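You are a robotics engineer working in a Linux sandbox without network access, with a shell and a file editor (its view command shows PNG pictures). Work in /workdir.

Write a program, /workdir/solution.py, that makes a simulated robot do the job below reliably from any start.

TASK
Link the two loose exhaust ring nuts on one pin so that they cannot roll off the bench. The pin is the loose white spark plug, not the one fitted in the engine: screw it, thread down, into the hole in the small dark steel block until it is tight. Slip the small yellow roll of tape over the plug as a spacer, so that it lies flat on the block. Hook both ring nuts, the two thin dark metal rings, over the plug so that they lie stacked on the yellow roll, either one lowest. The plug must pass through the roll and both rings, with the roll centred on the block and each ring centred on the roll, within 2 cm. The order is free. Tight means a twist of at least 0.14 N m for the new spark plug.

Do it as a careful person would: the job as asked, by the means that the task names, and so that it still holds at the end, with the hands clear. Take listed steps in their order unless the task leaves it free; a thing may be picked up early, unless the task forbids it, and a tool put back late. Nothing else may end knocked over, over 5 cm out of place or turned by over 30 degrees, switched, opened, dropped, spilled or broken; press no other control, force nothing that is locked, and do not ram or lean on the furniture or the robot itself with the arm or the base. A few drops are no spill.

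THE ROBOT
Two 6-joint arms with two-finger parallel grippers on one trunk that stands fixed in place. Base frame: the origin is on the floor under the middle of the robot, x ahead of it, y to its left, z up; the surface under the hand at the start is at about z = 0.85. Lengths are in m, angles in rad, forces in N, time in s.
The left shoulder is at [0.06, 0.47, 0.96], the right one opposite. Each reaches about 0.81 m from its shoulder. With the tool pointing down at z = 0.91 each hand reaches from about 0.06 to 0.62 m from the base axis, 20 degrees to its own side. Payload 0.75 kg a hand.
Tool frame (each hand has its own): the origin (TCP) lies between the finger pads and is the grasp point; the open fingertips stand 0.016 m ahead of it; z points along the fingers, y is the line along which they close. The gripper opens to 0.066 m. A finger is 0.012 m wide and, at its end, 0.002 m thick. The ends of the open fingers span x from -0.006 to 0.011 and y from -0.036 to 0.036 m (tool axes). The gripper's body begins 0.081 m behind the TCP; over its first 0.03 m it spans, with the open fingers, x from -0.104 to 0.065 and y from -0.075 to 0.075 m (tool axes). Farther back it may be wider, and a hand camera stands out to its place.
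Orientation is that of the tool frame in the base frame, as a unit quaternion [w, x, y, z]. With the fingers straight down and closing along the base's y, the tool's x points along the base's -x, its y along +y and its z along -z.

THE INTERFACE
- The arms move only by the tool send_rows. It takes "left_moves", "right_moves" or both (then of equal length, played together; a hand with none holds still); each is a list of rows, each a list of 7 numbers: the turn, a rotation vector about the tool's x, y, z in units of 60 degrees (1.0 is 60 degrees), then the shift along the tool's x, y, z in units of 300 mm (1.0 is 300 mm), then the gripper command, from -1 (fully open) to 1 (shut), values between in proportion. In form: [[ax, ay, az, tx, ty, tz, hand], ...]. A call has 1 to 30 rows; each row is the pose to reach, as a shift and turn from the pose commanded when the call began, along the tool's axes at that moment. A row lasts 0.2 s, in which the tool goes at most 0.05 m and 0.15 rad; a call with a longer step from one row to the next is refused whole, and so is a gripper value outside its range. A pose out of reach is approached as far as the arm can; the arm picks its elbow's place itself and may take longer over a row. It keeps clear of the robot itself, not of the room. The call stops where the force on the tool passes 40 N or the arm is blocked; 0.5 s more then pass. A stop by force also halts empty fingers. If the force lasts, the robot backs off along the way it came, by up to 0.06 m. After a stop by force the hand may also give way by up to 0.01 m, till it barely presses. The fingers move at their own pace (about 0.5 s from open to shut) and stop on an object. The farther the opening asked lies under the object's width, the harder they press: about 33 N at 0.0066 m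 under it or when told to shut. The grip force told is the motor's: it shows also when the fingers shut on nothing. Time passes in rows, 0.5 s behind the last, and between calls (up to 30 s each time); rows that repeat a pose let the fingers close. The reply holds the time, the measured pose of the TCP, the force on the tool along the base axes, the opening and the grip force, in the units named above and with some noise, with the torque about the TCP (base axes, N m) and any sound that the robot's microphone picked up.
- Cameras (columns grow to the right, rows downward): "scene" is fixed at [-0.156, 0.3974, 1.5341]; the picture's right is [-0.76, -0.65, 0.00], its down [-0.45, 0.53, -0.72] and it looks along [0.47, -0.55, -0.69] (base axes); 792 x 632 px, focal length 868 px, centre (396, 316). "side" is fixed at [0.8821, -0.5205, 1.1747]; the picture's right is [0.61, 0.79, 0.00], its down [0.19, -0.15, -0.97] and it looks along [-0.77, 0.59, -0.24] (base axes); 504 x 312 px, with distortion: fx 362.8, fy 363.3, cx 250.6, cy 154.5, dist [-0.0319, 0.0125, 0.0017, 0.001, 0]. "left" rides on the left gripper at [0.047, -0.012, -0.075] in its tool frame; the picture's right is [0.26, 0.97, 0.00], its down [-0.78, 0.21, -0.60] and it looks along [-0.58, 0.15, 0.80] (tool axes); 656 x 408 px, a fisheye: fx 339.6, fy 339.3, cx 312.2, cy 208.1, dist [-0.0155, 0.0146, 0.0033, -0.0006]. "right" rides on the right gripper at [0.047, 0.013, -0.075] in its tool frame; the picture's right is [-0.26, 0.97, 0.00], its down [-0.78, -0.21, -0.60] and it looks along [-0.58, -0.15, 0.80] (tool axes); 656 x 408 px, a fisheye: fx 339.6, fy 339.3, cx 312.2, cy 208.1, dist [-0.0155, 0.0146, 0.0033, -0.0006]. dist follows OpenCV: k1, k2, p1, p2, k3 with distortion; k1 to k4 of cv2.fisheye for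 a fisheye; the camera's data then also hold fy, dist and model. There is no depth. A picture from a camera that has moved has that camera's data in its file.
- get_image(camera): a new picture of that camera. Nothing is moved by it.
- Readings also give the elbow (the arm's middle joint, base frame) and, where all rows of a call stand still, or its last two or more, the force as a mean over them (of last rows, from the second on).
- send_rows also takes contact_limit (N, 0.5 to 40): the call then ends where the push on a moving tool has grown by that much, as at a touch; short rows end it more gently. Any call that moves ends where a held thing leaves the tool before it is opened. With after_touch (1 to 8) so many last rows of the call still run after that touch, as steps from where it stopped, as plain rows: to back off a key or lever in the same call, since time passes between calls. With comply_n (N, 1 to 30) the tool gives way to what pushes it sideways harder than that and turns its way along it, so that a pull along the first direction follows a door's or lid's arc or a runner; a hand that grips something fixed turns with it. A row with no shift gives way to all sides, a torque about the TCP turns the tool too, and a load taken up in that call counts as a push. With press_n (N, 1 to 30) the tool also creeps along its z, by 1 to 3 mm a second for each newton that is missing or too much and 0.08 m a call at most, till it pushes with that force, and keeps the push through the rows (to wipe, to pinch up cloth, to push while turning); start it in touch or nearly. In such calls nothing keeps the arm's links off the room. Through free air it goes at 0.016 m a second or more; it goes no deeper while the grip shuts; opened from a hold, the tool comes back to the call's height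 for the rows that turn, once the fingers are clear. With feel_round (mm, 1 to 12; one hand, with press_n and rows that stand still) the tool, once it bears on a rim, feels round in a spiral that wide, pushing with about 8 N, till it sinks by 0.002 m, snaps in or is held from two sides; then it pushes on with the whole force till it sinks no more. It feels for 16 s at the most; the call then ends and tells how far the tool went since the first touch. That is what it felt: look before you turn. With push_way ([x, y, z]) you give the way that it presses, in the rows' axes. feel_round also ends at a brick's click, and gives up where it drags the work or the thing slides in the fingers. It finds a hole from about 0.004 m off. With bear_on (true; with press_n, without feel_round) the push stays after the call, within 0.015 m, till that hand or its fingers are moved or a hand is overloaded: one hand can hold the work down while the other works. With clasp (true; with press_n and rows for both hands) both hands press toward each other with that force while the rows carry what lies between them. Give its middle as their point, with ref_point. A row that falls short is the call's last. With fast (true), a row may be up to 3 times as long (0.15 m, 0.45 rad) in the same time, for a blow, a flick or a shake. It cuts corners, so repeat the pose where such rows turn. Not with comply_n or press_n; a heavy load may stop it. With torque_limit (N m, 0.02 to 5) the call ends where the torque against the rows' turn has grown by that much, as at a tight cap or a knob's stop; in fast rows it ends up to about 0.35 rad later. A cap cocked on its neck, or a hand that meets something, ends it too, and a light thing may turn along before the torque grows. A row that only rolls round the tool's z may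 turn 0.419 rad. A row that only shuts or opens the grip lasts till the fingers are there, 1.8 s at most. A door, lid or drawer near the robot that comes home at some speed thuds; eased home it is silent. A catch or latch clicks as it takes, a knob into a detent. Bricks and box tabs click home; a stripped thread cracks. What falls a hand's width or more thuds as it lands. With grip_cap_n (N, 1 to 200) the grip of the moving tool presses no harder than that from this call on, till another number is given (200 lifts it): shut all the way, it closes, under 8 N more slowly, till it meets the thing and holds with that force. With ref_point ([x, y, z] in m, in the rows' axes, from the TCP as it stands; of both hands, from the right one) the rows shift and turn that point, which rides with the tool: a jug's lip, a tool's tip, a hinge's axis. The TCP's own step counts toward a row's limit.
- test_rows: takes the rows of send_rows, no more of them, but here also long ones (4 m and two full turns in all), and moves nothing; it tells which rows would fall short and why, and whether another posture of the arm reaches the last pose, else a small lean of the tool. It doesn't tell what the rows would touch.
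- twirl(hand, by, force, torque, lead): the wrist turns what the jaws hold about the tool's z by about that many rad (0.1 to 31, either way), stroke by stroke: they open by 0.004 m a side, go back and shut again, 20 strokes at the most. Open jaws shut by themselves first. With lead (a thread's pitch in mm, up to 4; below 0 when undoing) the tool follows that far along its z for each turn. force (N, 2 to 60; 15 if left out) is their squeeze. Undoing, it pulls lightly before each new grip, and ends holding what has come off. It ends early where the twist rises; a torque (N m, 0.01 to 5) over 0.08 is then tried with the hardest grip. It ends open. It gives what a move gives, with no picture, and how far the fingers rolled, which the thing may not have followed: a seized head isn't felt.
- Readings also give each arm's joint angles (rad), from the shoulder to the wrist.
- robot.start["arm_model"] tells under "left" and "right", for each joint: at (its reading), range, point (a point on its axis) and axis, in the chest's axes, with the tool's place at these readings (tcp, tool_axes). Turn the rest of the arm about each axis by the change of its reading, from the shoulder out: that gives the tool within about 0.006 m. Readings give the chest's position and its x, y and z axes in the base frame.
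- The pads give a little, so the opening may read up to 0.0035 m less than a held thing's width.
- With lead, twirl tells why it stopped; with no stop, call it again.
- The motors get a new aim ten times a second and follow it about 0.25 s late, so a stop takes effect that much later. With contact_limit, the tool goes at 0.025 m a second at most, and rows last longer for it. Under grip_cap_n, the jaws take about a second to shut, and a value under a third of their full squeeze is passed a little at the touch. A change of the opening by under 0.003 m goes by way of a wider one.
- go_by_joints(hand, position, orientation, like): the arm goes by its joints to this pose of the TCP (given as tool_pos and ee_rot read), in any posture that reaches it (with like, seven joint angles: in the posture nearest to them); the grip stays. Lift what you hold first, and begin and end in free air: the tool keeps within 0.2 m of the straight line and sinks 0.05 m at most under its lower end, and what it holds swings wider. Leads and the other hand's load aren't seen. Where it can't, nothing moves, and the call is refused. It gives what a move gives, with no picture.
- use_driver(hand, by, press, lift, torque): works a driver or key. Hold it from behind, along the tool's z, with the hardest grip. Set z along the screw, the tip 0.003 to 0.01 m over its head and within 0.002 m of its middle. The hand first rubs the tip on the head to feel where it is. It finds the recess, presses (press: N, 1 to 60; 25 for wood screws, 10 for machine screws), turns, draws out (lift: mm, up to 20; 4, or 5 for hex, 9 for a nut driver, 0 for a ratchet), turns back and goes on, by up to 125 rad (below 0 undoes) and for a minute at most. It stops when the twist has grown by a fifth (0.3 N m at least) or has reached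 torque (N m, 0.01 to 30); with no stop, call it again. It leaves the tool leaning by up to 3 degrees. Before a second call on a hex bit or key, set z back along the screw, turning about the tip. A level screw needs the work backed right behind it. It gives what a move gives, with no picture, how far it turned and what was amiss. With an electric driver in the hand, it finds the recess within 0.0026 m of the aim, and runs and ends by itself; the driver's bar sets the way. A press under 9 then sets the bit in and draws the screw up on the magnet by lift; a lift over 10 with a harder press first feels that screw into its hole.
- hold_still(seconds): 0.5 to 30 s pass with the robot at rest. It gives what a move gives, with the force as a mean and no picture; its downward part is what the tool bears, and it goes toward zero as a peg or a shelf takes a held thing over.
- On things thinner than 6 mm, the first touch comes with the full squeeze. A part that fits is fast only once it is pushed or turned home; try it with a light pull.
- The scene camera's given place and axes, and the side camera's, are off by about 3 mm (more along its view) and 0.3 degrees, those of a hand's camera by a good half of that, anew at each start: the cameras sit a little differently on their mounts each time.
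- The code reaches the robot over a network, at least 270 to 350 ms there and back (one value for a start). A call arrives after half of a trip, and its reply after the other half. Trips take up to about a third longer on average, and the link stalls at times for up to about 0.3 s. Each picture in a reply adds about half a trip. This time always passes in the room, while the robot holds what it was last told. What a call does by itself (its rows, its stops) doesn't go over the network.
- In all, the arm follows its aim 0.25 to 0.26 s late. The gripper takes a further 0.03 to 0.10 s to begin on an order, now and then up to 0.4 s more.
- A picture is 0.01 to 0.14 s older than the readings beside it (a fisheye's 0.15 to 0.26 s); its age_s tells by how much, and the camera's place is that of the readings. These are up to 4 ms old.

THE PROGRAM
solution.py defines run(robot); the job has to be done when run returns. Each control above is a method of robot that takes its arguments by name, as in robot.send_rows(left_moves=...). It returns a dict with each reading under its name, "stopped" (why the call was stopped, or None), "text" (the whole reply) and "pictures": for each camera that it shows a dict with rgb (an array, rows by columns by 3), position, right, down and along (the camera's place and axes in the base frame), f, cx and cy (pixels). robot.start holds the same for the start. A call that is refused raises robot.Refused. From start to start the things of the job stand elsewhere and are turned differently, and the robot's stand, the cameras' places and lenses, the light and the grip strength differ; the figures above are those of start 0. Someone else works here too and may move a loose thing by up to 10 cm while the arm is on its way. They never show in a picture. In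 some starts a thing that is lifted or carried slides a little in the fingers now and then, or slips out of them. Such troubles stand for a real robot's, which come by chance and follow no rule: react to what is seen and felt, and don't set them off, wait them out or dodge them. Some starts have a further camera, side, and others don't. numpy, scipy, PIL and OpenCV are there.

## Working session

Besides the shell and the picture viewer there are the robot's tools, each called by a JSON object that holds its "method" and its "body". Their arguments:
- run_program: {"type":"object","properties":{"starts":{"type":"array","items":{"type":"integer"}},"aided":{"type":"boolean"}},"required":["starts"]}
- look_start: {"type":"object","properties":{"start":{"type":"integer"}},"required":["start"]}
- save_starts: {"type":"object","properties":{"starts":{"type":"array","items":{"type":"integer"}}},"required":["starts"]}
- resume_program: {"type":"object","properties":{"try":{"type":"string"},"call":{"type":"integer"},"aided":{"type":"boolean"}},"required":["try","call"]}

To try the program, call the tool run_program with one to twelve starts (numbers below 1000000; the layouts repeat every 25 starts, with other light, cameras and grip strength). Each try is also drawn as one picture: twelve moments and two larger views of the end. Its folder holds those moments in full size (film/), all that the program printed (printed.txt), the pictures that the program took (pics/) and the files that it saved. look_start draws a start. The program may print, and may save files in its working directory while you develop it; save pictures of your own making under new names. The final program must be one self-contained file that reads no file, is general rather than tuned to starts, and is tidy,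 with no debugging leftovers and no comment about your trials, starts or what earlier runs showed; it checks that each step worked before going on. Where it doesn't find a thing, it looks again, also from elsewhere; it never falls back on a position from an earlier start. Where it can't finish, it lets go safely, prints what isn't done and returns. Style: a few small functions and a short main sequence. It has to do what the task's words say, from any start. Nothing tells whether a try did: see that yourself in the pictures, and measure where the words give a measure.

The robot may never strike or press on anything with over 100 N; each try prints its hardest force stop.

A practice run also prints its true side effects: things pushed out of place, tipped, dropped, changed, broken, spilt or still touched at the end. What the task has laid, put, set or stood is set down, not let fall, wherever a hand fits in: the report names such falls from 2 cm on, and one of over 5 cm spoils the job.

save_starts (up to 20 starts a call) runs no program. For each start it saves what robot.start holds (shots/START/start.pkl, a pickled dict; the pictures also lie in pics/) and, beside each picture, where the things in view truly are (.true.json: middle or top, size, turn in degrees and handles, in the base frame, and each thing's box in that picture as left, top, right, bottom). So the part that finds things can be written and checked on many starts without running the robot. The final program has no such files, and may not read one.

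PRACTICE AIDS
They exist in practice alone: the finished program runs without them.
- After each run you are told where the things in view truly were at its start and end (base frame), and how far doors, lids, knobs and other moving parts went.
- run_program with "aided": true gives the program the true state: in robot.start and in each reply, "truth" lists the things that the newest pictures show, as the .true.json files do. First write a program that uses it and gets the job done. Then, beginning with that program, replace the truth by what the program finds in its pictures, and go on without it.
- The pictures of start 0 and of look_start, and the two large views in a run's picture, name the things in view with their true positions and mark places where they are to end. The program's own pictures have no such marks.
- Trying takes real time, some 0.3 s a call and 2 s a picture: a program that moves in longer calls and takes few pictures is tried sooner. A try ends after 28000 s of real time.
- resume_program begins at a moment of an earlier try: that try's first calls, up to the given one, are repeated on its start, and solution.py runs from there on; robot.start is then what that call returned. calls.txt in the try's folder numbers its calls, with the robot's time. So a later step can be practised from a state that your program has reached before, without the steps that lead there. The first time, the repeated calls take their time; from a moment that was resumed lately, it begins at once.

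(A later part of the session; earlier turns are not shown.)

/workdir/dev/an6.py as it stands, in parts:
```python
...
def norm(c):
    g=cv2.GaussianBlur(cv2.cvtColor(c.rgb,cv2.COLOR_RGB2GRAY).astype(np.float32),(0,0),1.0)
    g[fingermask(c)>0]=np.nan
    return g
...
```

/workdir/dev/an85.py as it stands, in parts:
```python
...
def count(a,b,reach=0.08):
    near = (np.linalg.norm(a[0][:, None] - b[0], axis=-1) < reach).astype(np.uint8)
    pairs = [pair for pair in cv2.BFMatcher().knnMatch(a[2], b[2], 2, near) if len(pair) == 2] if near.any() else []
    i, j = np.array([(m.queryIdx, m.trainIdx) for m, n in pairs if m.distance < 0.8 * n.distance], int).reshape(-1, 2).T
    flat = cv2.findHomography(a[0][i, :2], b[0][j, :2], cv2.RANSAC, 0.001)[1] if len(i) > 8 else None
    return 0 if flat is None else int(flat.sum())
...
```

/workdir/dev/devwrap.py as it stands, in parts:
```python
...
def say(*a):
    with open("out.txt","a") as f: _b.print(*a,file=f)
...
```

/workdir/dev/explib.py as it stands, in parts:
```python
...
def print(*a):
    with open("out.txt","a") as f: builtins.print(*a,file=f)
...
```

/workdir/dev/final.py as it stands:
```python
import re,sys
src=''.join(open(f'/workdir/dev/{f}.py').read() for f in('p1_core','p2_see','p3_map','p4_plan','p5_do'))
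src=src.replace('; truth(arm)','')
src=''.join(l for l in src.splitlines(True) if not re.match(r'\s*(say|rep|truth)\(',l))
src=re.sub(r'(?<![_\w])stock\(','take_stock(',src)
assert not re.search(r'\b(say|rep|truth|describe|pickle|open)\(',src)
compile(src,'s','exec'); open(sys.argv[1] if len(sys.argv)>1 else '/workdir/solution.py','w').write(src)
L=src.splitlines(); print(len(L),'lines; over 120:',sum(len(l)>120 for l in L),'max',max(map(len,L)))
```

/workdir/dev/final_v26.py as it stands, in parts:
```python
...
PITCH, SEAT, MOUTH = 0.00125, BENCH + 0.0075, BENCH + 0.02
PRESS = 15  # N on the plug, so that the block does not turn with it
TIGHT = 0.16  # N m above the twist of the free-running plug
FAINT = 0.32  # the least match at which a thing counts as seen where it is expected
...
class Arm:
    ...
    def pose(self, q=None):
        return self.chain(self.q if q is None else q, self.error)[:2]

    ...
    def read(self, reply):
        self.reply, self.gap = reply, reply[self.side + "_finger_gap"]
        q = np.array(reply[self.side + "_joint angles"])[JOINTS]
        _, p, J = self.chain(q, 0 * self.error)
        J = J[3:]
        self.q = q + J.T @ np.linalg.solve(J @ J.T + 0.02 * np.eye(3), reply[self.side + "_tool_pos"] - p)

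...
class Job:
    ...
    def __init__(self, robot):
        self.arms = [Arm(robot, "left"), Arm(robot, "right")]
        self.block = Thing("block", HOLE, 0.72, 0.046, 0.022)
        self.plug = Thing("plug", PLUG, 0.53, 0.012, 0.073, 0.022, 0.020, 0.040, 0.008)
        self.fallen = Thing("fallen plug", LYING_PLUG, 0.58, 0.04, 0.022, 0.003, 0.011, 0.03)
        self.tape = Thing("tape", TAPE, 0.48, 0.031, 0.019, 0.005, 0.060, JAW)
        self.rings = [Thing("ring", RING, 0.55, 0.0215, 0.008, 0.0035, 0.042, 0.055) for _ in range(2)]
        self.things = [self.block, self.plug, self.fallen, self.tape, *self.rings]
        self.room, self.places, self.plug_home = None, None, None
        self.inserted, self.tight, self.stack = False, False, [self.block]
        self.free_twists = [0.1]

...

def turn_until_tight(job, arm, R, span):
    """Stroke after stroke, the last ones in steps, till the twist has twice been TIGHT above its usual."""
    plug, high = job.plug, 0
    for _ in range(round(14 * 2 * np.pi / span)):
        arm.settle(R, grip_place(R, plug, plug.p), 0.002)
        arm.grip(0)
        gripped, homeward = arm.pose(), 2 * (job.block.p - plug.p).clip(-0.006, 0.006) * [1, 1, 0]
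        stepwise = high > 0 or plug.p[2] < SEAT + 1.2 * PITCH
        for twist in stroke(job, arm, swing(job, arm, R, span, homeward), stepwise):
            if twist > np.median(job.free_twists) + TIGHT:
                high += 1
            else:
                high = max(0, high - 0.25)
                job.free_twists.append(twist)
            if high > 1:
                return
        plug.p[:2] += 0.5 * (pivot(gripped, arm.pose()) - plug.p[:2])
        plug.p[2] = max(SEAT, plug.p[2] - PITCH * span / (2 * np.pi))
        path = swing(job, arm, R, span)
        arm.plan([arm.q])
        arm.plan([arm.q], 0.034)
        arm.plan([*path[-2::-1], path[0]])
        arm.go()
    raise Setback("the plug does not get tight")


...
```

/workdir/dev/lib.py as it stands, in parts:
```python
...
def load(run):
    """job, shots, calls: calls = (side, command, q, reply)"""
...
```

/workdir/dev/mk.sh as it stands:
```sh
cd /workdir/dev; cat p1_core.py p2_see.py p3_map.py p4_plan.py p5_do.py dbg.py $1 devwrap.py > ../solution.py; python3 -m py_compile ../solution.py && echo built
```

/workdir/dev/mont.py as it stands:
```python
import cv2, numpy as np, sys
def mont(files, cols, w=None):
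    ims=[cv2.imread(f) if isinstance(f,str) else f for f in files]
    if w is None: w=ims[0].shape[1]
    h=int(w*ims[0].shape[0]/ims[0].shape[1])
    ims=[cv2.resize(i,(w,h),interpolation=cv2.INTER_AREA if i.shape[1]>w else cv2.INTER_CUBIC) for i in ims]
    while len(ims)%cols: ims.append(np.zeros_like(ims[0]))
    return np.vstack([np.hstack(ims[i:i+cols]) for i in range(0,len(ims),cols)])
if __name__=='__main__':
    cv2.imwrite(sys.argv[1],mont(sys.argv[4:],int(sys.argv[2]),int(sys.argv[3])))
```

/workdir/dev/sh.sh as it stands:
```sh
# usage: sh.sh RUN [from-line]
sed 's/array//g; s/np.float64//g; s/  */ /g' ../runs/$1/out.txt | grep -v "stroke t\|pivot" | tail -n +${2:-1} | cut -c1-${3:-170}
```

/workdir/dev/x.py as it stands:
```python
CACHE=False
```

```bash
cd /workdir; awk '{d=$2-p; p=$2; if($1>205 && $1<262) printf "%s:%s(%.1f)%s ", $1,$2,d,($4=="get_image"?"I":"")}' runs/027_start120/calls.txt | fold -w 200; echo; grep -c get_image runs/027_start120/calls.txt; ls runs/027_start120/pics/*.png | xargs -n1 basename | grep -v ^000 | grep -n 272_; grep get_image runs/027_start120/calls.txt | sed -n 36,42p; for d in runs/02[1-8]_*; do [ -f $d/out.txt ] && grep -A1 "gripped" $d/out.txt | sed 's/array//g; s/np.float64//g; s/  */ /g' | grep -A1 "gripped.*gap 0.0[34]" | grep -v "^--" | paste - - | sed "s|^|${d#runs/} |; s/gripped t [0-9.]* //" | cut -c1-190; done | head -50
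```

```text
206:556.2(0.4)I 207:558.3(2.1) 208:560.0(1.7) 209:561.3(1.3) 210:562.6(1.3) 211:564.6(2.0) 212:566.7(2.1) 213:570.2(3.5) 214:570.6(0.4)I 215:574.3(3.7) 216:574.8(0.5)I 217:578.8(4.0) 218:579.2(0.4)I 2
19:581.0(1.8) 220:582.6(1.6) 221:584.3(1.7) 222:585.6(1.3) 223:586.9(1.3) 224:588.4(1.5) 225:590.0(1.6) 226:593.6(3.6) 227:593.9(0.3)I 228:597.6(3.7) 229:598.0(0.4)I 230:603.7(5.7) 231:604.1(0.4)I 232
:606.1(2.0) 233:607.7(1.6) 234:609.0(1.3) 235:610.2(1.2) 236:611.5(1.3) 237:612.8(1.3) 238:614.8(2.0) 239:616.9(2.1) 240:620.5(3.6) 241:620.8(0.3)I 242:624.6(3.8) 243:625.0(0.4)I 244:629.0(4.0) 245:62
9.4(0.4)I 246:631.1(1.7) 247:632.6(1.5) 248:634.3(1.7) 249:635.6(1.3) 250:637.1(1.5) 251:638.8(1.7) 252:642.4(3.6) 253:642.7(0.3)I 254:646.4(3.7) 255:646.9(0.5)I 256:653.3(6.4) 257:656.9(3.6) 258:657.
2(0.3)I 259:660.9(3.7) 260:661.2(0.3)I 261:665.0(3.8) 
102
38:272_right.png
227 593.9 s get_image
229 598.0 s get_image
231 604.1 s get_image
241 620.8 s get_image
243 625.0 s get_image
245 629.4 s get_image
253 642.7 s get_image
021_start55  miss [ 0.7 -1. 0.6] [ 0.2 -0.1 0.1] gap 0.0411	 choice look at the block cost 0.8 [(-56, 20), (-116, 20)]
021_start55  miss [-0.1 0.9 0.4] [-0. 0.1 0.1] gap 0.0411	 choice look at the block cost 0.3 [(102, 10), (42, 10)]
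021_start69  miss [0.5 0.4 0.2] [ 0.1 -0.2 -0. ] gap 0.0408	 choice look at the block cost 0.9 [(109, 20), (49, 20)]
021_start69  miss [-1. -0.3 -1.2] [-0.1 0.1 -0.1] gap 0.0421	 choice look at the block cost 0.9 [(109, 20), (49, 20)]
021_start74  miss [-0. 0.3 1.9] [ 0.3 -0.2 -0.2] gap 0.041	 choice look at the block cost 0.7 [(98, 20), (38, 20)]
021_start74  miss [-0. -0.6 -0.7] [-0.1 0.1 -0. ] gap 0.0409	 choice look at the block cost 1.5 [(-55, 30), (-115, 30)]
022_start9  miss [-1.1 0.3 -0.4] [0.1 0.3 0. ] gap 0.0415	 choice look at the block cost 0.7 [(-49, 20), (-109, 20)]
022_start9  miss [-3.5 0.3 -1.5] [0. 0.3 0.5] gap 0.0422	 choice look at the block cost 0.7 [(99, 20), (39, 20)]
023_start52  miss [-0. -0.2 -0.7] [ 0.2 0.1 -0.3] gap 0.0413	 choice look at the block cost 0.9 [(-61, 20), (-121, 20)]
023_start52  miss [-1.1 1. 1.5] [-0. 0. 0.] gap 0.041	 choice look at the block cost 0.4 [(106, 10), (46, 10)]
023_start54  miss [-0.4 0.4 0.1] [ 0.2 0. -0.1] gap 0.041	 choice look at the block cost 0.2 [(89, 0), (29, 0)]
023_start54  miss [-1.1 -0.1 0.3] [0.1 0. 0.1] gap 0.041	 choice look at the block cost 0.2 [(89, 0), (29, 0)]
023_start58  miss [-0.3 -0.4 -0.8] [-0.4 0.1 0.1] gap 0.041	 choice look at the block cost 0.5 [(110, 10), (50, 10)]
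023_start58  miss [-0. 0.3 1.2] [-0. 0.2 0.1] gap 0.041	 choice look at the block cost 0.5 [(110, 10), (50, 10)]
023_start60  miss [-0.1 -0.2 -0.2] [-0.1 -0. 0. ] gap 0.0411	 choice look at the block cost 0.5 [(116, 10), (56, 10)]
023_start60  miss [ 1.3 -0.3 1.3] [ 0. -0.2 -0.2] gap 0.0407	 choice look at the block cost 0.5 [(115, 10), (55, 10)]
023_start63  miss [0.4 0.5 0.2] [ 0.2 -0.1 0.1] gap 0.0416	 choice look at the block cost 0.1 [(93, 0), (33, 0)]
023_start63  miss [0.5 0.3 0.7] [ 0.3 -0.1 -0.1] gap 0.041	 choice look at the block cost 0.1 [(93, 0), (33, 0)]
023_start65  miss [0.6 0.3 0.4] [ 0.2 -0.4 0.1] gap 0.042	 choice look at the block cost 0.1 [(90, 0), (30, 0)]
023_start65  miss [-0.2 0.7 0.8] [0.3 0.2 0.1] gap 0.0409	 choice look at the block cost 0.1 [(90, 0), (30, 0)]
023_start66  miss [0.7 1.3 0.2] [ 0.2 -0.1 -0.2] gap 0.0418	 choice look at the block cost 0.2 [(88, 10), (28, 10)]
023_start66  miss [ 1.3 -0.1 0.7] [-0.1 0.1 -0.3] gap 0.0408	 choice look at the block cost 0.2 [(88, 10), (28, 10)]
023_start82  miss [ 0.2 -0.7 -0.1] [-0.1 0.3 -0.2] gap 0.0416	 choice look at the block cost 0.1 [(87, 0), (27, 0)]
023_start82  miss [ 0.6 -0.1 0.8] [-0. 0.1 0.2] gap 0.0416	 choice look at the block cost 3.9 [(-55, 45), (-115, 45)]
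024_start51  miss [ 1.6 0.8 -0.2] [-0. -0. -0.1] gap 0.0411	 choice look at the block cost 0.3 [(-41, 10), (-101, 10)]
024_start51  miss [-0.1 0.6 0.1] [0. 0. 0.2] gap 0.0411	 choice look at the block cost 0.3 [(-41, 10), (-101, 10)]
024_start58  miss [ 0.2 -0.7 -0.4] [-0.1 0.3 -0.3] gap 0.0419	 choice look at the block cost 0.7 [(102, 20), (42, 20)]
024_start58  miss [ 1.1 -0.5 1.7] [ 0.1 -0.1 -0.2] gap 0.041	 choice look at the block cost 0.7 [(102, 20), (42, 20)]
024_start66  miss [-0.1 -0.4 -0.3] [ 0. -0. 0.2] gap 0.0421	 choice look at the block cost 0.7 [(99, 20), (39, 20)]
024_start66  miss [-0.2 -0. 0.1] [-0. -0.1 -0. ] gap 0.0408	 choice look at the block cost 0.7 [(99, 20), (39, 20)]
024_start68  miss [0.6 0.6 1.3] [-0.1 -0.1 -0.2] gap 0.0411	 choice look at the block cost 0.7 [(96, 20), (36, 20)]
024_start68  miss [0.8 0.6 1.6] [ 0.1 0. -0.3] gap 0.0411	 choice look at the block cost 0.7 [(96, 20), (36, 20)]
024_start71  miss [1.2 1. 0.2] [-0.1 -0.1 -0.3] gap 0.041	 choice look at the block cost 2.1 [(-72, 30), (-132, 30)]
024_start71  miss [-0.6 -0.3 1.4] [-0. -0.2 -0.2] gap 0.0421	 choice look at the block cost 2.1 [(-72, 30), (-132, 30)]
024_start72  miss [0.3 0.8 1.2] [ 0.4 -0. -0.3] gap 0.0408	 choice look at the block cost 0.4 [(104, 10), (44, 10)]
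024_start72  miss [ 0.4 -0.1 0.7] [-0.1 0.3 -0.3] gap 0.0408	 choice look at the block cost 0.4 [(104, 10), (44, 10)]
024_start73  miss [0.2 0.6 1.9] [ 0.1 -0.2 0. ] gap 0.0421	 choice look at the block cost 0.8 [(97, 20), (37, 20)]
024_start73  miss [0.1 0.2 1.1] [-0. -0.1 -0.1] gap 0.041	 choice look at the block cost 0.8 [(97, 20), (37, 20)]
028_start119  miss [ 0.3 1.1 -0.3] [-0.1 -0.2 -0.1] gap 0.0411	 choice look at the block cost 0.9 [(109, 20), (49, 20)]
028_start119  miss [0.7 0.7 1.7] [0.5 0.1 0.2] gap 0.0413	 choice look at the block cost 0.9 [(109, 20), (49, 20)]
028_start121  miss [ 0.4 -0.9 0.8] [-0.3 0. 0.1] gap 0.0408	 choice look at the block cost 1.0 [(-51, 20), (-111, 20)]
028_start121  miss [ 1.1 -0.1 0.4] [ 0.1 -0.2 -0.2] gap 0.0408	 choice look at the block cost 1.0 [(-51, 20), (-111, 20)]
028_start124  miss [1. 0.2 0.9] [ 0.3 -0.2 -0.2] gap 0.0409	 choice look at the block cost 0.7 [(97, 20), (37, 20)]
028_start124  miss [ 0.8 0.8 -0.4] [ 0.3 0.1 -0.1] gap 0.0409	 choice look at the block cost 0.7 [(98, 20), (38, 20)]
```

```bash
cd /workdir; cat > dev/probe.py <<'E'
import numpy as np
from scipy.spatial.transform import Rotation
RAISE=0.0
def run(robot):
    def tell(r,tag):
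        o=robot.get_image(camera='scene'); robot.get_image(camera='right')
        pg=[t for t in o.get('truth',[]) if 'yellow-edged' in t['name']]
        rg=[t['centre'] for t in o.get('truth',[]) if 'ring nut' in t['name']]
        print(tag,r['right_tool_pos'],r['right_wrist_force'],r['right_finger_gap'],[{k:v for k,v in t.items() if 'corner' in k} for t in pg],rg)
    def go(r,dz,g,n=3):
        w,x,y,z=r['right_ee_rot']; R=Rotation.from_quat([x,y,z,w]).as_matrix()
        return robot.send_rows(right_moves=[[0,0,0,*(R[2]*dz*min(1,(k+1)/(n-1))/0.3),g] for k in range(n)],grip_cap_n=200)
    r=robot.start; tell(r,'start')
    if RAISE: r=go(r,RAISE,1-2*0.055/0.066); tell(r,'raised')
    r=go(r,0,1,5); tell(r,'shut')
    for dz in (0.012,0.01,0.02,0.03):
        r=go(r,dz,1); tell(r,'up')
E
cp dev/probe.py solution.py
```

```text
(no output)
```

{"method": "resume_program", "body": {"try": "027_start120", "call": 237, "aided": true}}

```text
start 120: the program ran to its end; ended at 628 s after 17 calls; force stops 0; side effects: ring nut is still touched; picture: runs/029_start120/film.png
truly, at the start (base frame, m): spark plug stand middle [0.454, -0.002, 0.861], turned -120.0 degrees; insulating tape middle [0.506, -0.221, 0.86], turned -53.0 degrees; exhaust ring nut middle [0.378, 0.147, 0.855], turned 167.0 degrees; exhaust ring nut middle [0.366, 0.19, 0.855], turned 142.0 degrees; drive sprocket middle [0.389, 0.307, 0.929], turned to 0.0 degrees (shut 0.0, open 360.0); black air filter middle [0.446, 0.337, 1.068], turned -91.0 degrees; air box cover middle [0.447, 0.338, 1.079], turned -91.0 degrees; new spark plug middle [0.39, -0.1, 0.887], turned -90.0 degrees; oil filler cap middle [0.506, 0.278, 1.029], turned -90.0 degrees; gear lever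 middle [0.366, 0.325, 0.865], turned to -0.0 degrees (shut 0.0, open 24.0); yellow-edged page middle [0.457, 0.239, 0.85], its own corners [[0.34, 0.391, 0.85], [0.324, 0.102, 0.85], [0.573, 0.087, 0.85], [0.59, 0.377, 0.85]], 100% lying open; moped engine middle [0.475, 0.37, 0.953], turned -90.0 degrees; flywheel middle [0.391, 0.419, 0.924], turned to 0.4 degrees (shut 0.0, open 360.0); advert page middle [0.437, 0.34, 0.85], its own corners [[0.296, 0.458, 0.85], [0.289, 0.233, 0.853], [0.578, 0.223, 0.85], [0.586, 0.447, 0.85]], 100% lying open; sale page middle [0.474, -0.215, 0.85], its own corners [[0.326, -0.068, 0.85], [0.322, -0.357, 0.854], [0.621, -0.363, 0.85], [0.626, -0.073, 0.85]], 100% lying open; black saddle middle [0.657, 0.105, 0.986], turned -90.0 degrees
truly, at the end (base frame, m): spark plug stand middle [0.453, -0.003, 0.861], turned -134.0 degrees; insulating tape middle [0.454, -0.003, 0.881], turned -32.0 degrees; exhaust ring nut middle [0.378, 0.144, 0.887], turned 178.0 degrees; exhaust ring nut middle [0.359, 0.2, 0.855], turned 136.0 degrees; yellow-edged page middle [0.457, 0.239, 0.854], its own corners [[0.34, 0.39, 0.85], [0.326, 0.1, 0.855], [0.571, 0.108, 0.892], [0.589, 0.377, 0.85]], 100% lying open; new spark plug middle [0.453, -0.003, 0.894], turned -96.0 degrees; drive sprocket middle [0.389, 0.307, 0.929], turned to 0.0 degrees (shut 0.0, open 360.0); gear lever middle [0.366, 0.325, 0.865], turned to -0.0 degrees (shut 0.0, open 24.0); advert page middle [0.437, 0.34, 0.85], its own corners [[0.296, 0.458, 0.85], [0.288, 0.233, 0.853], [0.578, 0.222, 0.85], [0.586, 0.447, 0.85]], 100% lying open; oil filler cap middle [0.506, 0.278, 1.029], turned -90.0 degrees; moped engine middle [0.475, 0.37, 0.953], turned -90.0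 degrees; taped carton middle [0.635, 0.14, 0.881], turned -92.0 degrees; black air filter middle [0.446, 0.337, 1.068], turned -91.0 degrees; air box cover middle [0.447, 0.338, 1.079], turned -91.0 degrees; flywheel middle [0.391, 0.419, 0.924], turned to 0.4 degrees (shut 0.0, open 360.0); black saddle middle [0.659, 0.108, 0.986], turned -92.0 degrees
truly, parts that move: drive sprocket turns from 0 (shut) to 360 (open) degrees: 0 at the start, 0 to 0 on the way, 0 at the end; gear lever turns from 0 (shut) to 24 (open) degrees: -0 at the start, -0 to -0 on the way, -0 at the end; flywheel turns from 0 (shut) to 360 (open) degrees: 0.4 at the start, 0.4 to 0.4 on the way, 0.4 at the end; left red clip turns from 0 (shut) to 80 (open) degrees: -0 at the start, -0 to -0 on the way, -0 at the end; yellow latch turns from 0 (shut) to 80 (open) degrees: -0 at the start, -0 to -0 on the way, -0 at the end; right red clip turns from 0 (shut) to 80 (open) degrees: -0 at the start, -0 to -0 on the way, -0 at the end; tool box lid turns from 0 (shut) to 100 (open) degrees: -0 at the start, -0 to -0 on the way, -0 at the end; clear organiser cover turns from 0 (shut) to 85 (open) degrees: -0 at the start, -0 to -0 on the way, -0 at the end
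start [0.3772, 0.1389, 0.8768] [3.3, 4.6, 5.6] 0.055 [{'corners': [[0.59, 0.377, 0.85], [0.34, 0.391, 0.85], [0.324, 0.101, 0.85], [0.573, 0.09, 0.868]], 'own_corners': [[0.34, 0.391, 0.85], [0.324, 0.101, 0.85], [0.573, 0.09, 0.868], [0.59, 0.377, 0.85]]}] [[0.378, 0.147, 0.855], [0.367, 0.19, 0.855]]
shut [0.3745, 0.1409, 0.8757] [3.4, 8.4, 5.4] 0.0407 [{'corners': [[0.59, 0.377, 0.85], [0.34, 0.391, 0.85], [0.325, 0.101, 0.853], [0.573, 0.092, 0.873]], 'own_corners': [[0.34, 0.391, 0.85], [0.325, 0.101, 0.853], [0.573, 0.092, 0.873], [0.59, 0.377, 0.85]]}] [[0.377, 0.153, 0.854], [0.359, 0.203, 0.855]]
up [0.3728, 0.1392, 0.8757] [-7.0, -8.8, 0.0] 0.0407 [{'corners': [[0.59, 0.377, 0.85], [0.34, 0.391, 0.85], [0.325, 0.101, 0.85], [0.572, 0.097, 0.881]], 'own_corners': [[0.34, 0.391, 0.85], [0.325, 0.101, 0.85], [0.572, 0.097, 0.881], [0.59, 0.377, 0.85]]}] [[0.375, 0.151, 0.854], [0.359, 0.203, 0.855]]
up [0.3764, 0.1353, 0.876] [-1.4, -3.2, -4.5] 0.0407 [{'corners': [[0.59, 0.377, 0.85], [0.34, 0.391, 0.85], [0.324, 0.101, 0.854], [0.57, 0.101, 0.886]], 'own_corners': [[0.34, 0.391, 0.85], [0.324, 0.101, 0.854], [0.57, 0.101, 0.886], [0.59, 0.377, 0.85]]}] [[0.379, 0.146, 0.855], [0.359, 0.203, 0.855]]
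up [0.3763, 0.1347, 0.8867] [-1.6, -2.5, -8.3] 0.0407 [{'corners': [[0.589, 0.377, 0.85], [0.339, 0.389, 0.85], [0.326, 0.1, 0.85], [0.572, 0.101, 0.886]], 'own_corners': [[0.339, 0.389, 0.85], [0.326, 0.1, 0.85], [0.572, 0.101, 0.886], [0.589, 0.377, 0.85]]}] [[0.379, 0.146, 0.865], [0.359, 0.201, 0.856]]
up [0.375, 0.1327, 0.9075] [-1.3, -1.7, -9.3] 0.0407 [{'corners': [[0.589, 0.377, 0.85], [0.34, 0.39, 0.85], [0.326, 0.1, 0.855], [0.571, 0.107, 0.891]], 'own_corners': [[0.34, 0.39, 0.85], [0.326, 0.1, 0.855], [0.571, 0.107, 0.891], [0.589, 0.377, 0.85]]}] [[0.378, 0.143, 0.886], [0.359, 0.2, 0.855]]
```

```bash
cd /workdir; cp dev/final_v26.py solution.py; ls runs/029_start120/pics/*.png | xargs -n1 basename | tr '\n' ' '; python3 dev/mont.py dev/c120.png 2 800 $(ls runs/029_start120/pics/*.png | grep -v /000_ | head -4)
```

```text
281_scene.png 282_right.png 284_scene.png 285_right.png 287_scene.png 288_right.png 290_scene.png 291_right.png 293_scene.png 294_right.png 296_scene.png 297_right.png 
```

View /workdir/dev/c120.png

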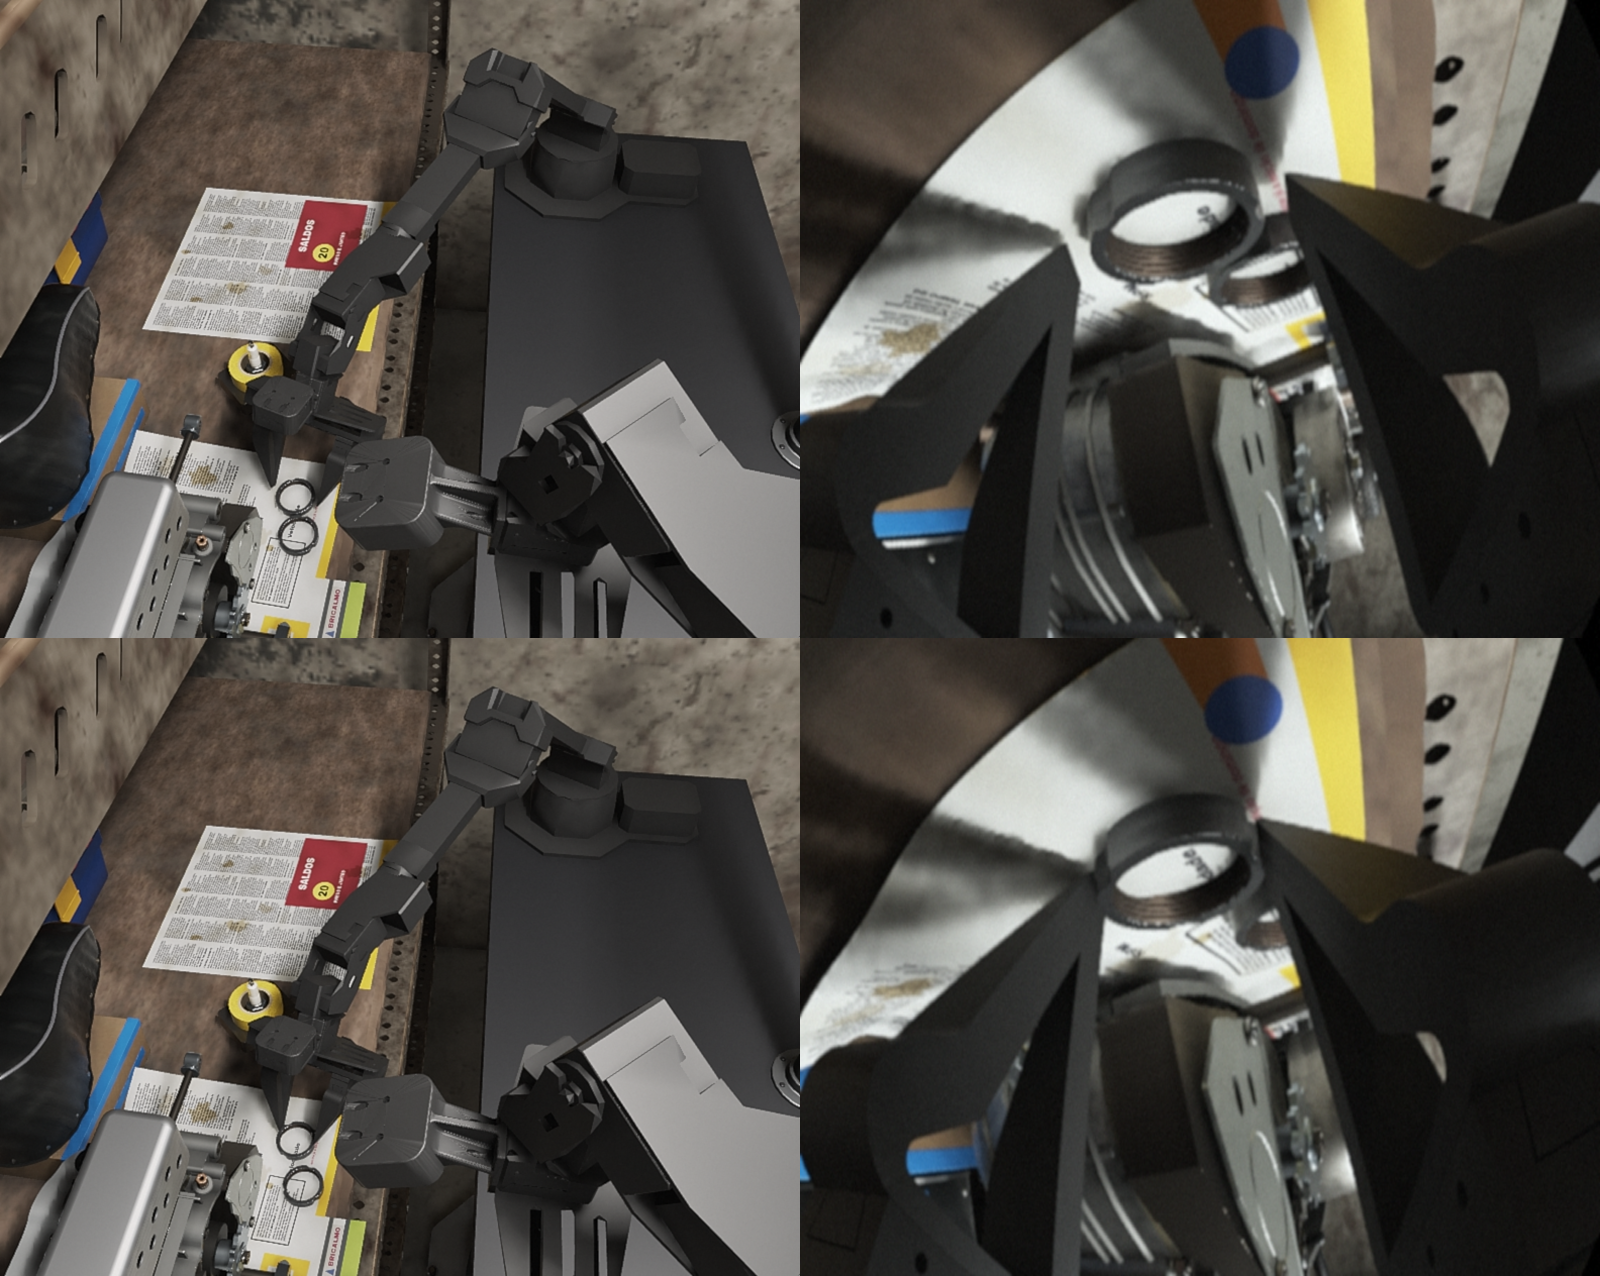

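```bash
cd /workdir; cat > dev/an97.py <<'E'
import pickle,sys,numpy as np,os
for d in sys.argv[1:]:
    f=d+'/log.pkl'
    if not os.path.exists(f): continue
    L=pickle.load(open(f,'rb'))
    if 'truth' not in L[0][2]: continue
    first={};out=[];last={}
    for i,(n,k,o) in enumerate(L):
        for t in o.get('truth',[]):
            nm=t['name']
            if nm in('black saddle','taped carton'): v=np.array(t['centre'])
            elif nm=='yellow-edged page' and 'own_corners' in t: v=np.array(t['own_corners']).ravel()
            else: continue
            first.setdefault(nm,v); last.setdefault(nm,v)
            if abs(v-last[nm]).max()>0.0035:
                last[nm]=v
                side=min(('left','right'),key=lambda s:o.get(s+'_tool_pos',[0,0,9])[2])
                out.append('%d t%.0f %s %d hand%s'%(i,o.get('t',0),nm.split()[-1],1e3*abs(v-first[nm]).max(),np.round(o.get(side+'_tool_pos',[0,0,0]),2).tolist()))
    print(d,len(L),'|',' ; '.join(out[:7]))
E
cd runs; python3 ../dev/an97.py 01[5-9]_* 02[0-8]_* 2>&1 | cut -c1-420
```

```text
015_start0 71 | 
015_start12 71 | 
015_start14 71 | 
015_start20 71 | 
015_start6 71 | 
015_start9 71 | 
016_start0 75 | 
016_start12 31 | 
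016_start3 29 | 
016_start6 10 | 
017_start3 55 | 
018_start0 270 | 220 t431 saddle 4 hand[0.32, 0.09, 0.87] ; 246 t468 saddle 10 hand[0.31, 0.14, 0.87] ; 247 t470 carton 3 hand[0.31, 0.14, 0.87]
018_start3 232 | 202 t464 saddle 6 hand[0.33, -0.15, 0.97] ; 220 t490 carton 4 hand[0.26, 0.02, 0.91]
019_start0 473 | 417 t922 saddle 4 hand[0.32, 0.09, 0.87] ; 421 t929 saddle 8 hand[0.32, 0.06, 0.92] ; 449 t974 page 4 hand[0.31, 0.14, 0.87] ; 449 t974 carton 3 hand[0.31, 0.14, 0.87] ; 452 t979 page 8 hand[0.28, 0.11, 0.91] ; 453 t983 page 23 hand[0.34, 0.04, 0.99] ; 455 t987 page 27 hand[0.32, -0.06, 1.0]
019_start12 427 | 21 t37 saddle 4 hand[0.41, 0.03, 0.9]
019_start14 465 | 182 t407 saddle 7 hand[0.21, 0.29, 1.12]
019_start20 302 | 243 t624 saddle 4 hand[0.38, 0.14, 0.87] ; 247 t631 carton 4 hand[0.38, 0.14, 0.87] ; 249 t636 saddle 5 hand[0.36, 0.03, 1.0] ; 278 t688 page 3 hand[0.36, 0.19, 0.87] ; 279 t690 carton 7 hand[0.32, 0.16, 0.9] ; 280 t693 saddle 9 hand[0.37, -0.07, 1.0]
019_start6 418 | 303 t659 page 5 hand[0.3, 0.13, 0.88] ; 304 t661 page 9 hand[0.32, 0.12, 0.87] ; 305 t662 page 13 hand[0.32, 0.12, 0.87] ; 305 t662 saddle 4 hand[0.32, 0.12, 0.87] ; 308 t666 carton 4 hand[0.32, 0.12, 0.87] ; 310 t669 page 18 hand[0.32, 0.12, 0.87] ; 311 t670 page 24 hand[0.32, 0.12, 0.87]
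019_start9 427 | 381 t874 saddle 5 hand[0.24, 0.25, 1.12]
020_start0 143 | 
020_start12 136 | 
020_start6 130 | 
020_start9 146 | 
021_start51 200 | 191 t424 page 15 hand[0.5, 0.39, 1.02] ; 192 t425 page 48 hand[0.48, 0.38, 1.02] ; 192 t425 saddle 4 hand[0.48, 0.38, 1.02] ; 196 t431 page 62 hand[0.41, 0.37, 1.02] ; 197 t432 page 96 hand[0.4, 0.38, 1.02]
021_start55 297 | 246 t538 saddle 5 hand[0.28, 0.07, 0.87]
021_start69 398 | 342 t807 saddle 4 hand[0.37, 0.1, 0.87] ; 344 t809 saddle 10 hand[0.37, 0.1, 0.87] ; 374 t860 carton 3 hand[0.35, 0.14, 0.87] ; 380 t872 saddle 5 hand[0.35, -0.08, 0.99]
021_start71 846 | 
021_start74 394 | 
022_start9 344 | 287 t655 saddle 5 hand[0.28, 0.1, 0.87] ; 322 t722 carton 4 hand[0.3, 0.19, 0.87]
023_start52 311 | 288 t607 saddle 4 hand[0.36, 0.15, 0.88] ; 289 t608 carton 4 hand[0.35, 0.15, 0.87] ; 293 t0 saddle 4 hand[0, 0, 0]
023_start54 309 | 264 t601 saddle 9 hand[0.31, -0.04, 0.99]
023_start58 293 | 246 t586 saddle 4 hand[0.34, 0.07, 0.87] ; 273 t635 saddle 3 hand[0.31, 0.11, 0.92]
023_start60 300 | 254 t579 carton 11 hand[0.33, 0.09, 0.87] ; 279 t623 carton 7 hand[0.31, 0.14, 0.87]
023_start63 301 | 248 t585 saddle 6 hand[0.33, -0.01, 0.87] ; 251 t588 saddle 10 hand[0.33, -0.01, 0.87] ; 277 t634 carton 4 hand[0.31, 0.04, 0.87]
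023_start65 352 | 303 t620 saddle 4 hand[0.33, -0.01, 0.88] ; 305 t622 saddle 9 hand[0.33, -0.01, 0.88] ; 308 t630 carton 4 hand[0.23, -0.12, 1.0]
023_start66 498 | 447 t951 saddle 5 hand[0.29, 0.05, 0.87] ; 478 t1004 carton 4 hand[0.28, 0.09, 0.93]
023_start82 313 | 259 t547 page 6 hand[0.28, -0.02, 0.87] ; 260 t549 page 0 hand[0.28, -0.02, 0.87] ; 263 t556 saddle 6 hand[0.32, -0.06, 1.0] ; 291 t607 carton 4 hand[0.37, -0.06, 0.87] ; 292 t608 saddle 2 hand[0.32, -0.05, 0.92]
024_start51 245 | 199 t475 carton 4 hand[0.24, -0.03, 1.0] ; 220 t513 saddle 4 hand[0.31, 0.24, 0.87] ; 226 t525 carton 8 hand[0.24, -0.04, 1.0]
024_start58 236 | 191 t490 saddle 4 hand[0.34, 0.07, 0.87]
024_start66 411 | 366 t813 saddle 8 hand[0.36, 0.02, 1.0]
024_start68 433 | 387 t959 saddle 4 hand[0.27, 0.05, 0.94] ; 411 t1003 carton 4 hand[0.29, 0.13, 0.87] ; 412 t1006 saddle 3 hand[0.29, 0.13, 0.87]
024_start71 428 | 137 t298 saddle 6 hand[0.42, 0.03, 0.91] ; 381 t832 carton 4 hand[0.3, 0.04, 0.99]
024_start72 283 | 240 t584 saddle 7 hand[0.29, 0.03, 1.0]
024_start73 299 | 252 t540 saddle 6 hand[0.43, 0.09, 0.88] ; 253 t542 page 4 hand[0.42, 0.05, 0.94] ; 275 t580 page 1 hand[0.41, 0.13, 0.87] ; 277 t583 carton 3 hand[0.41, 0.13, 0.87]
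025_start66 195 | 
028_start119 293 | 244 t586 saddle 6 hand[0.37, 0.1, 0.87] ; 272 t636 carton 3 hand[0.35, 0.16, 0.88]
028_start121 294 | 243 t629 saddle 4 hand[0.4, 0.13, 0.87] ; 270 t680 carton 4 hand[0.38, 0.16, 0.92]
028_start124 287 | 
```

```bash
cd /workdir/dev; for f in p1_core p2_see p3_map p4_plan p5_do; do cp $f.py $f.v26; done; python3 - <<'E'
import re,glob
def sub(old,new):
    n=0
    for f in('p1_core','p2_see','p3_map','p4_plan','p5_do'):
        s=open(f+'.py').read()
        if old in s: n+=s.count(old); open(f+'.py','w').write(s.replace(old,new))
    assert n==1,(old,n)
sub("TIGHT = 0.16 ","TIGHT = 0.17 ")
sub("self.free_twists = [0.1]","self.free_twists = [(np.zeros(6), 0.1)]")
sub('''def turn_until_tight(job, arm, R, span):''','''def usual_twist(job, arm):
    """The twist that is read while the plug runs free: with the arm as it stands now, or else in any pose."""
    near = [twist for q, twist in job.free_twists if np.linalg.norm(q - arm.q) < 0.13]
    return np.median(near if len(near) > 1 else [twist for _, twist in job.free_twists])


def turn_until_tight(job, arm, R, span):''')
sub("plug.p[2] < SEAT + 1.2 * PITCH","plug.p[2] < SEAT + 1.7 * PITCH")
sub("            if twist > np.median(job.free_twists) + TIGHT:\n","            say(\"   rise %.2f\" % (twist - usual_twist(job, arm)))\n            if twist > usual_twist(job, arm) + TIGHT:\n")
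sub("job.free_twists.append(twist)","job.free_twists.append((arm.q, twist))")
E
python3 final.py final_v27.py; diff final_v26.py final_v27.py; sh mk.sh x.py
```

```text
1194 lines; over 120: 0 max 120
56c56
< TIGHT = 0.16  # N m above the twist of the free-running plug
---
> TIGHT = 0.17  # N m above the twist of the free-running plug
547c547
<         self.free_twists = [0.1]
---
>         self.free_twists = [(np.zeros(6), 0.1)]
1066a1067,1072
> def usual_twist(job, arm):
>     """The twist that is read while the plug runs free: with the arm as it stands now, or else in any pose."""
>     near = [twist for q, twist in job.free_twists if np.linalg.norm(q - arm.q) < 0.13]
>     return np.median(near if len(near) > 1 else [twist for _, twist in job.free_twists])
> 
> 
1074c1080
<         stepwise = high > 0 or plug.p[2] < SEAT + 1.2 * PITCH
---
>         stepwise = high > 0 or plug.p[2] < SEAT + 1.7 * PITCH
1076c1082
<             if twist > np.median(job.free_twists) + TIGHT:
---
>             if twist > usual_twist(job, arm) + TIGHT:
1080c1086
<                 job.free_twists.append(twist)
---
>                 job.free_twists.append((arm.q, twist))
built
```

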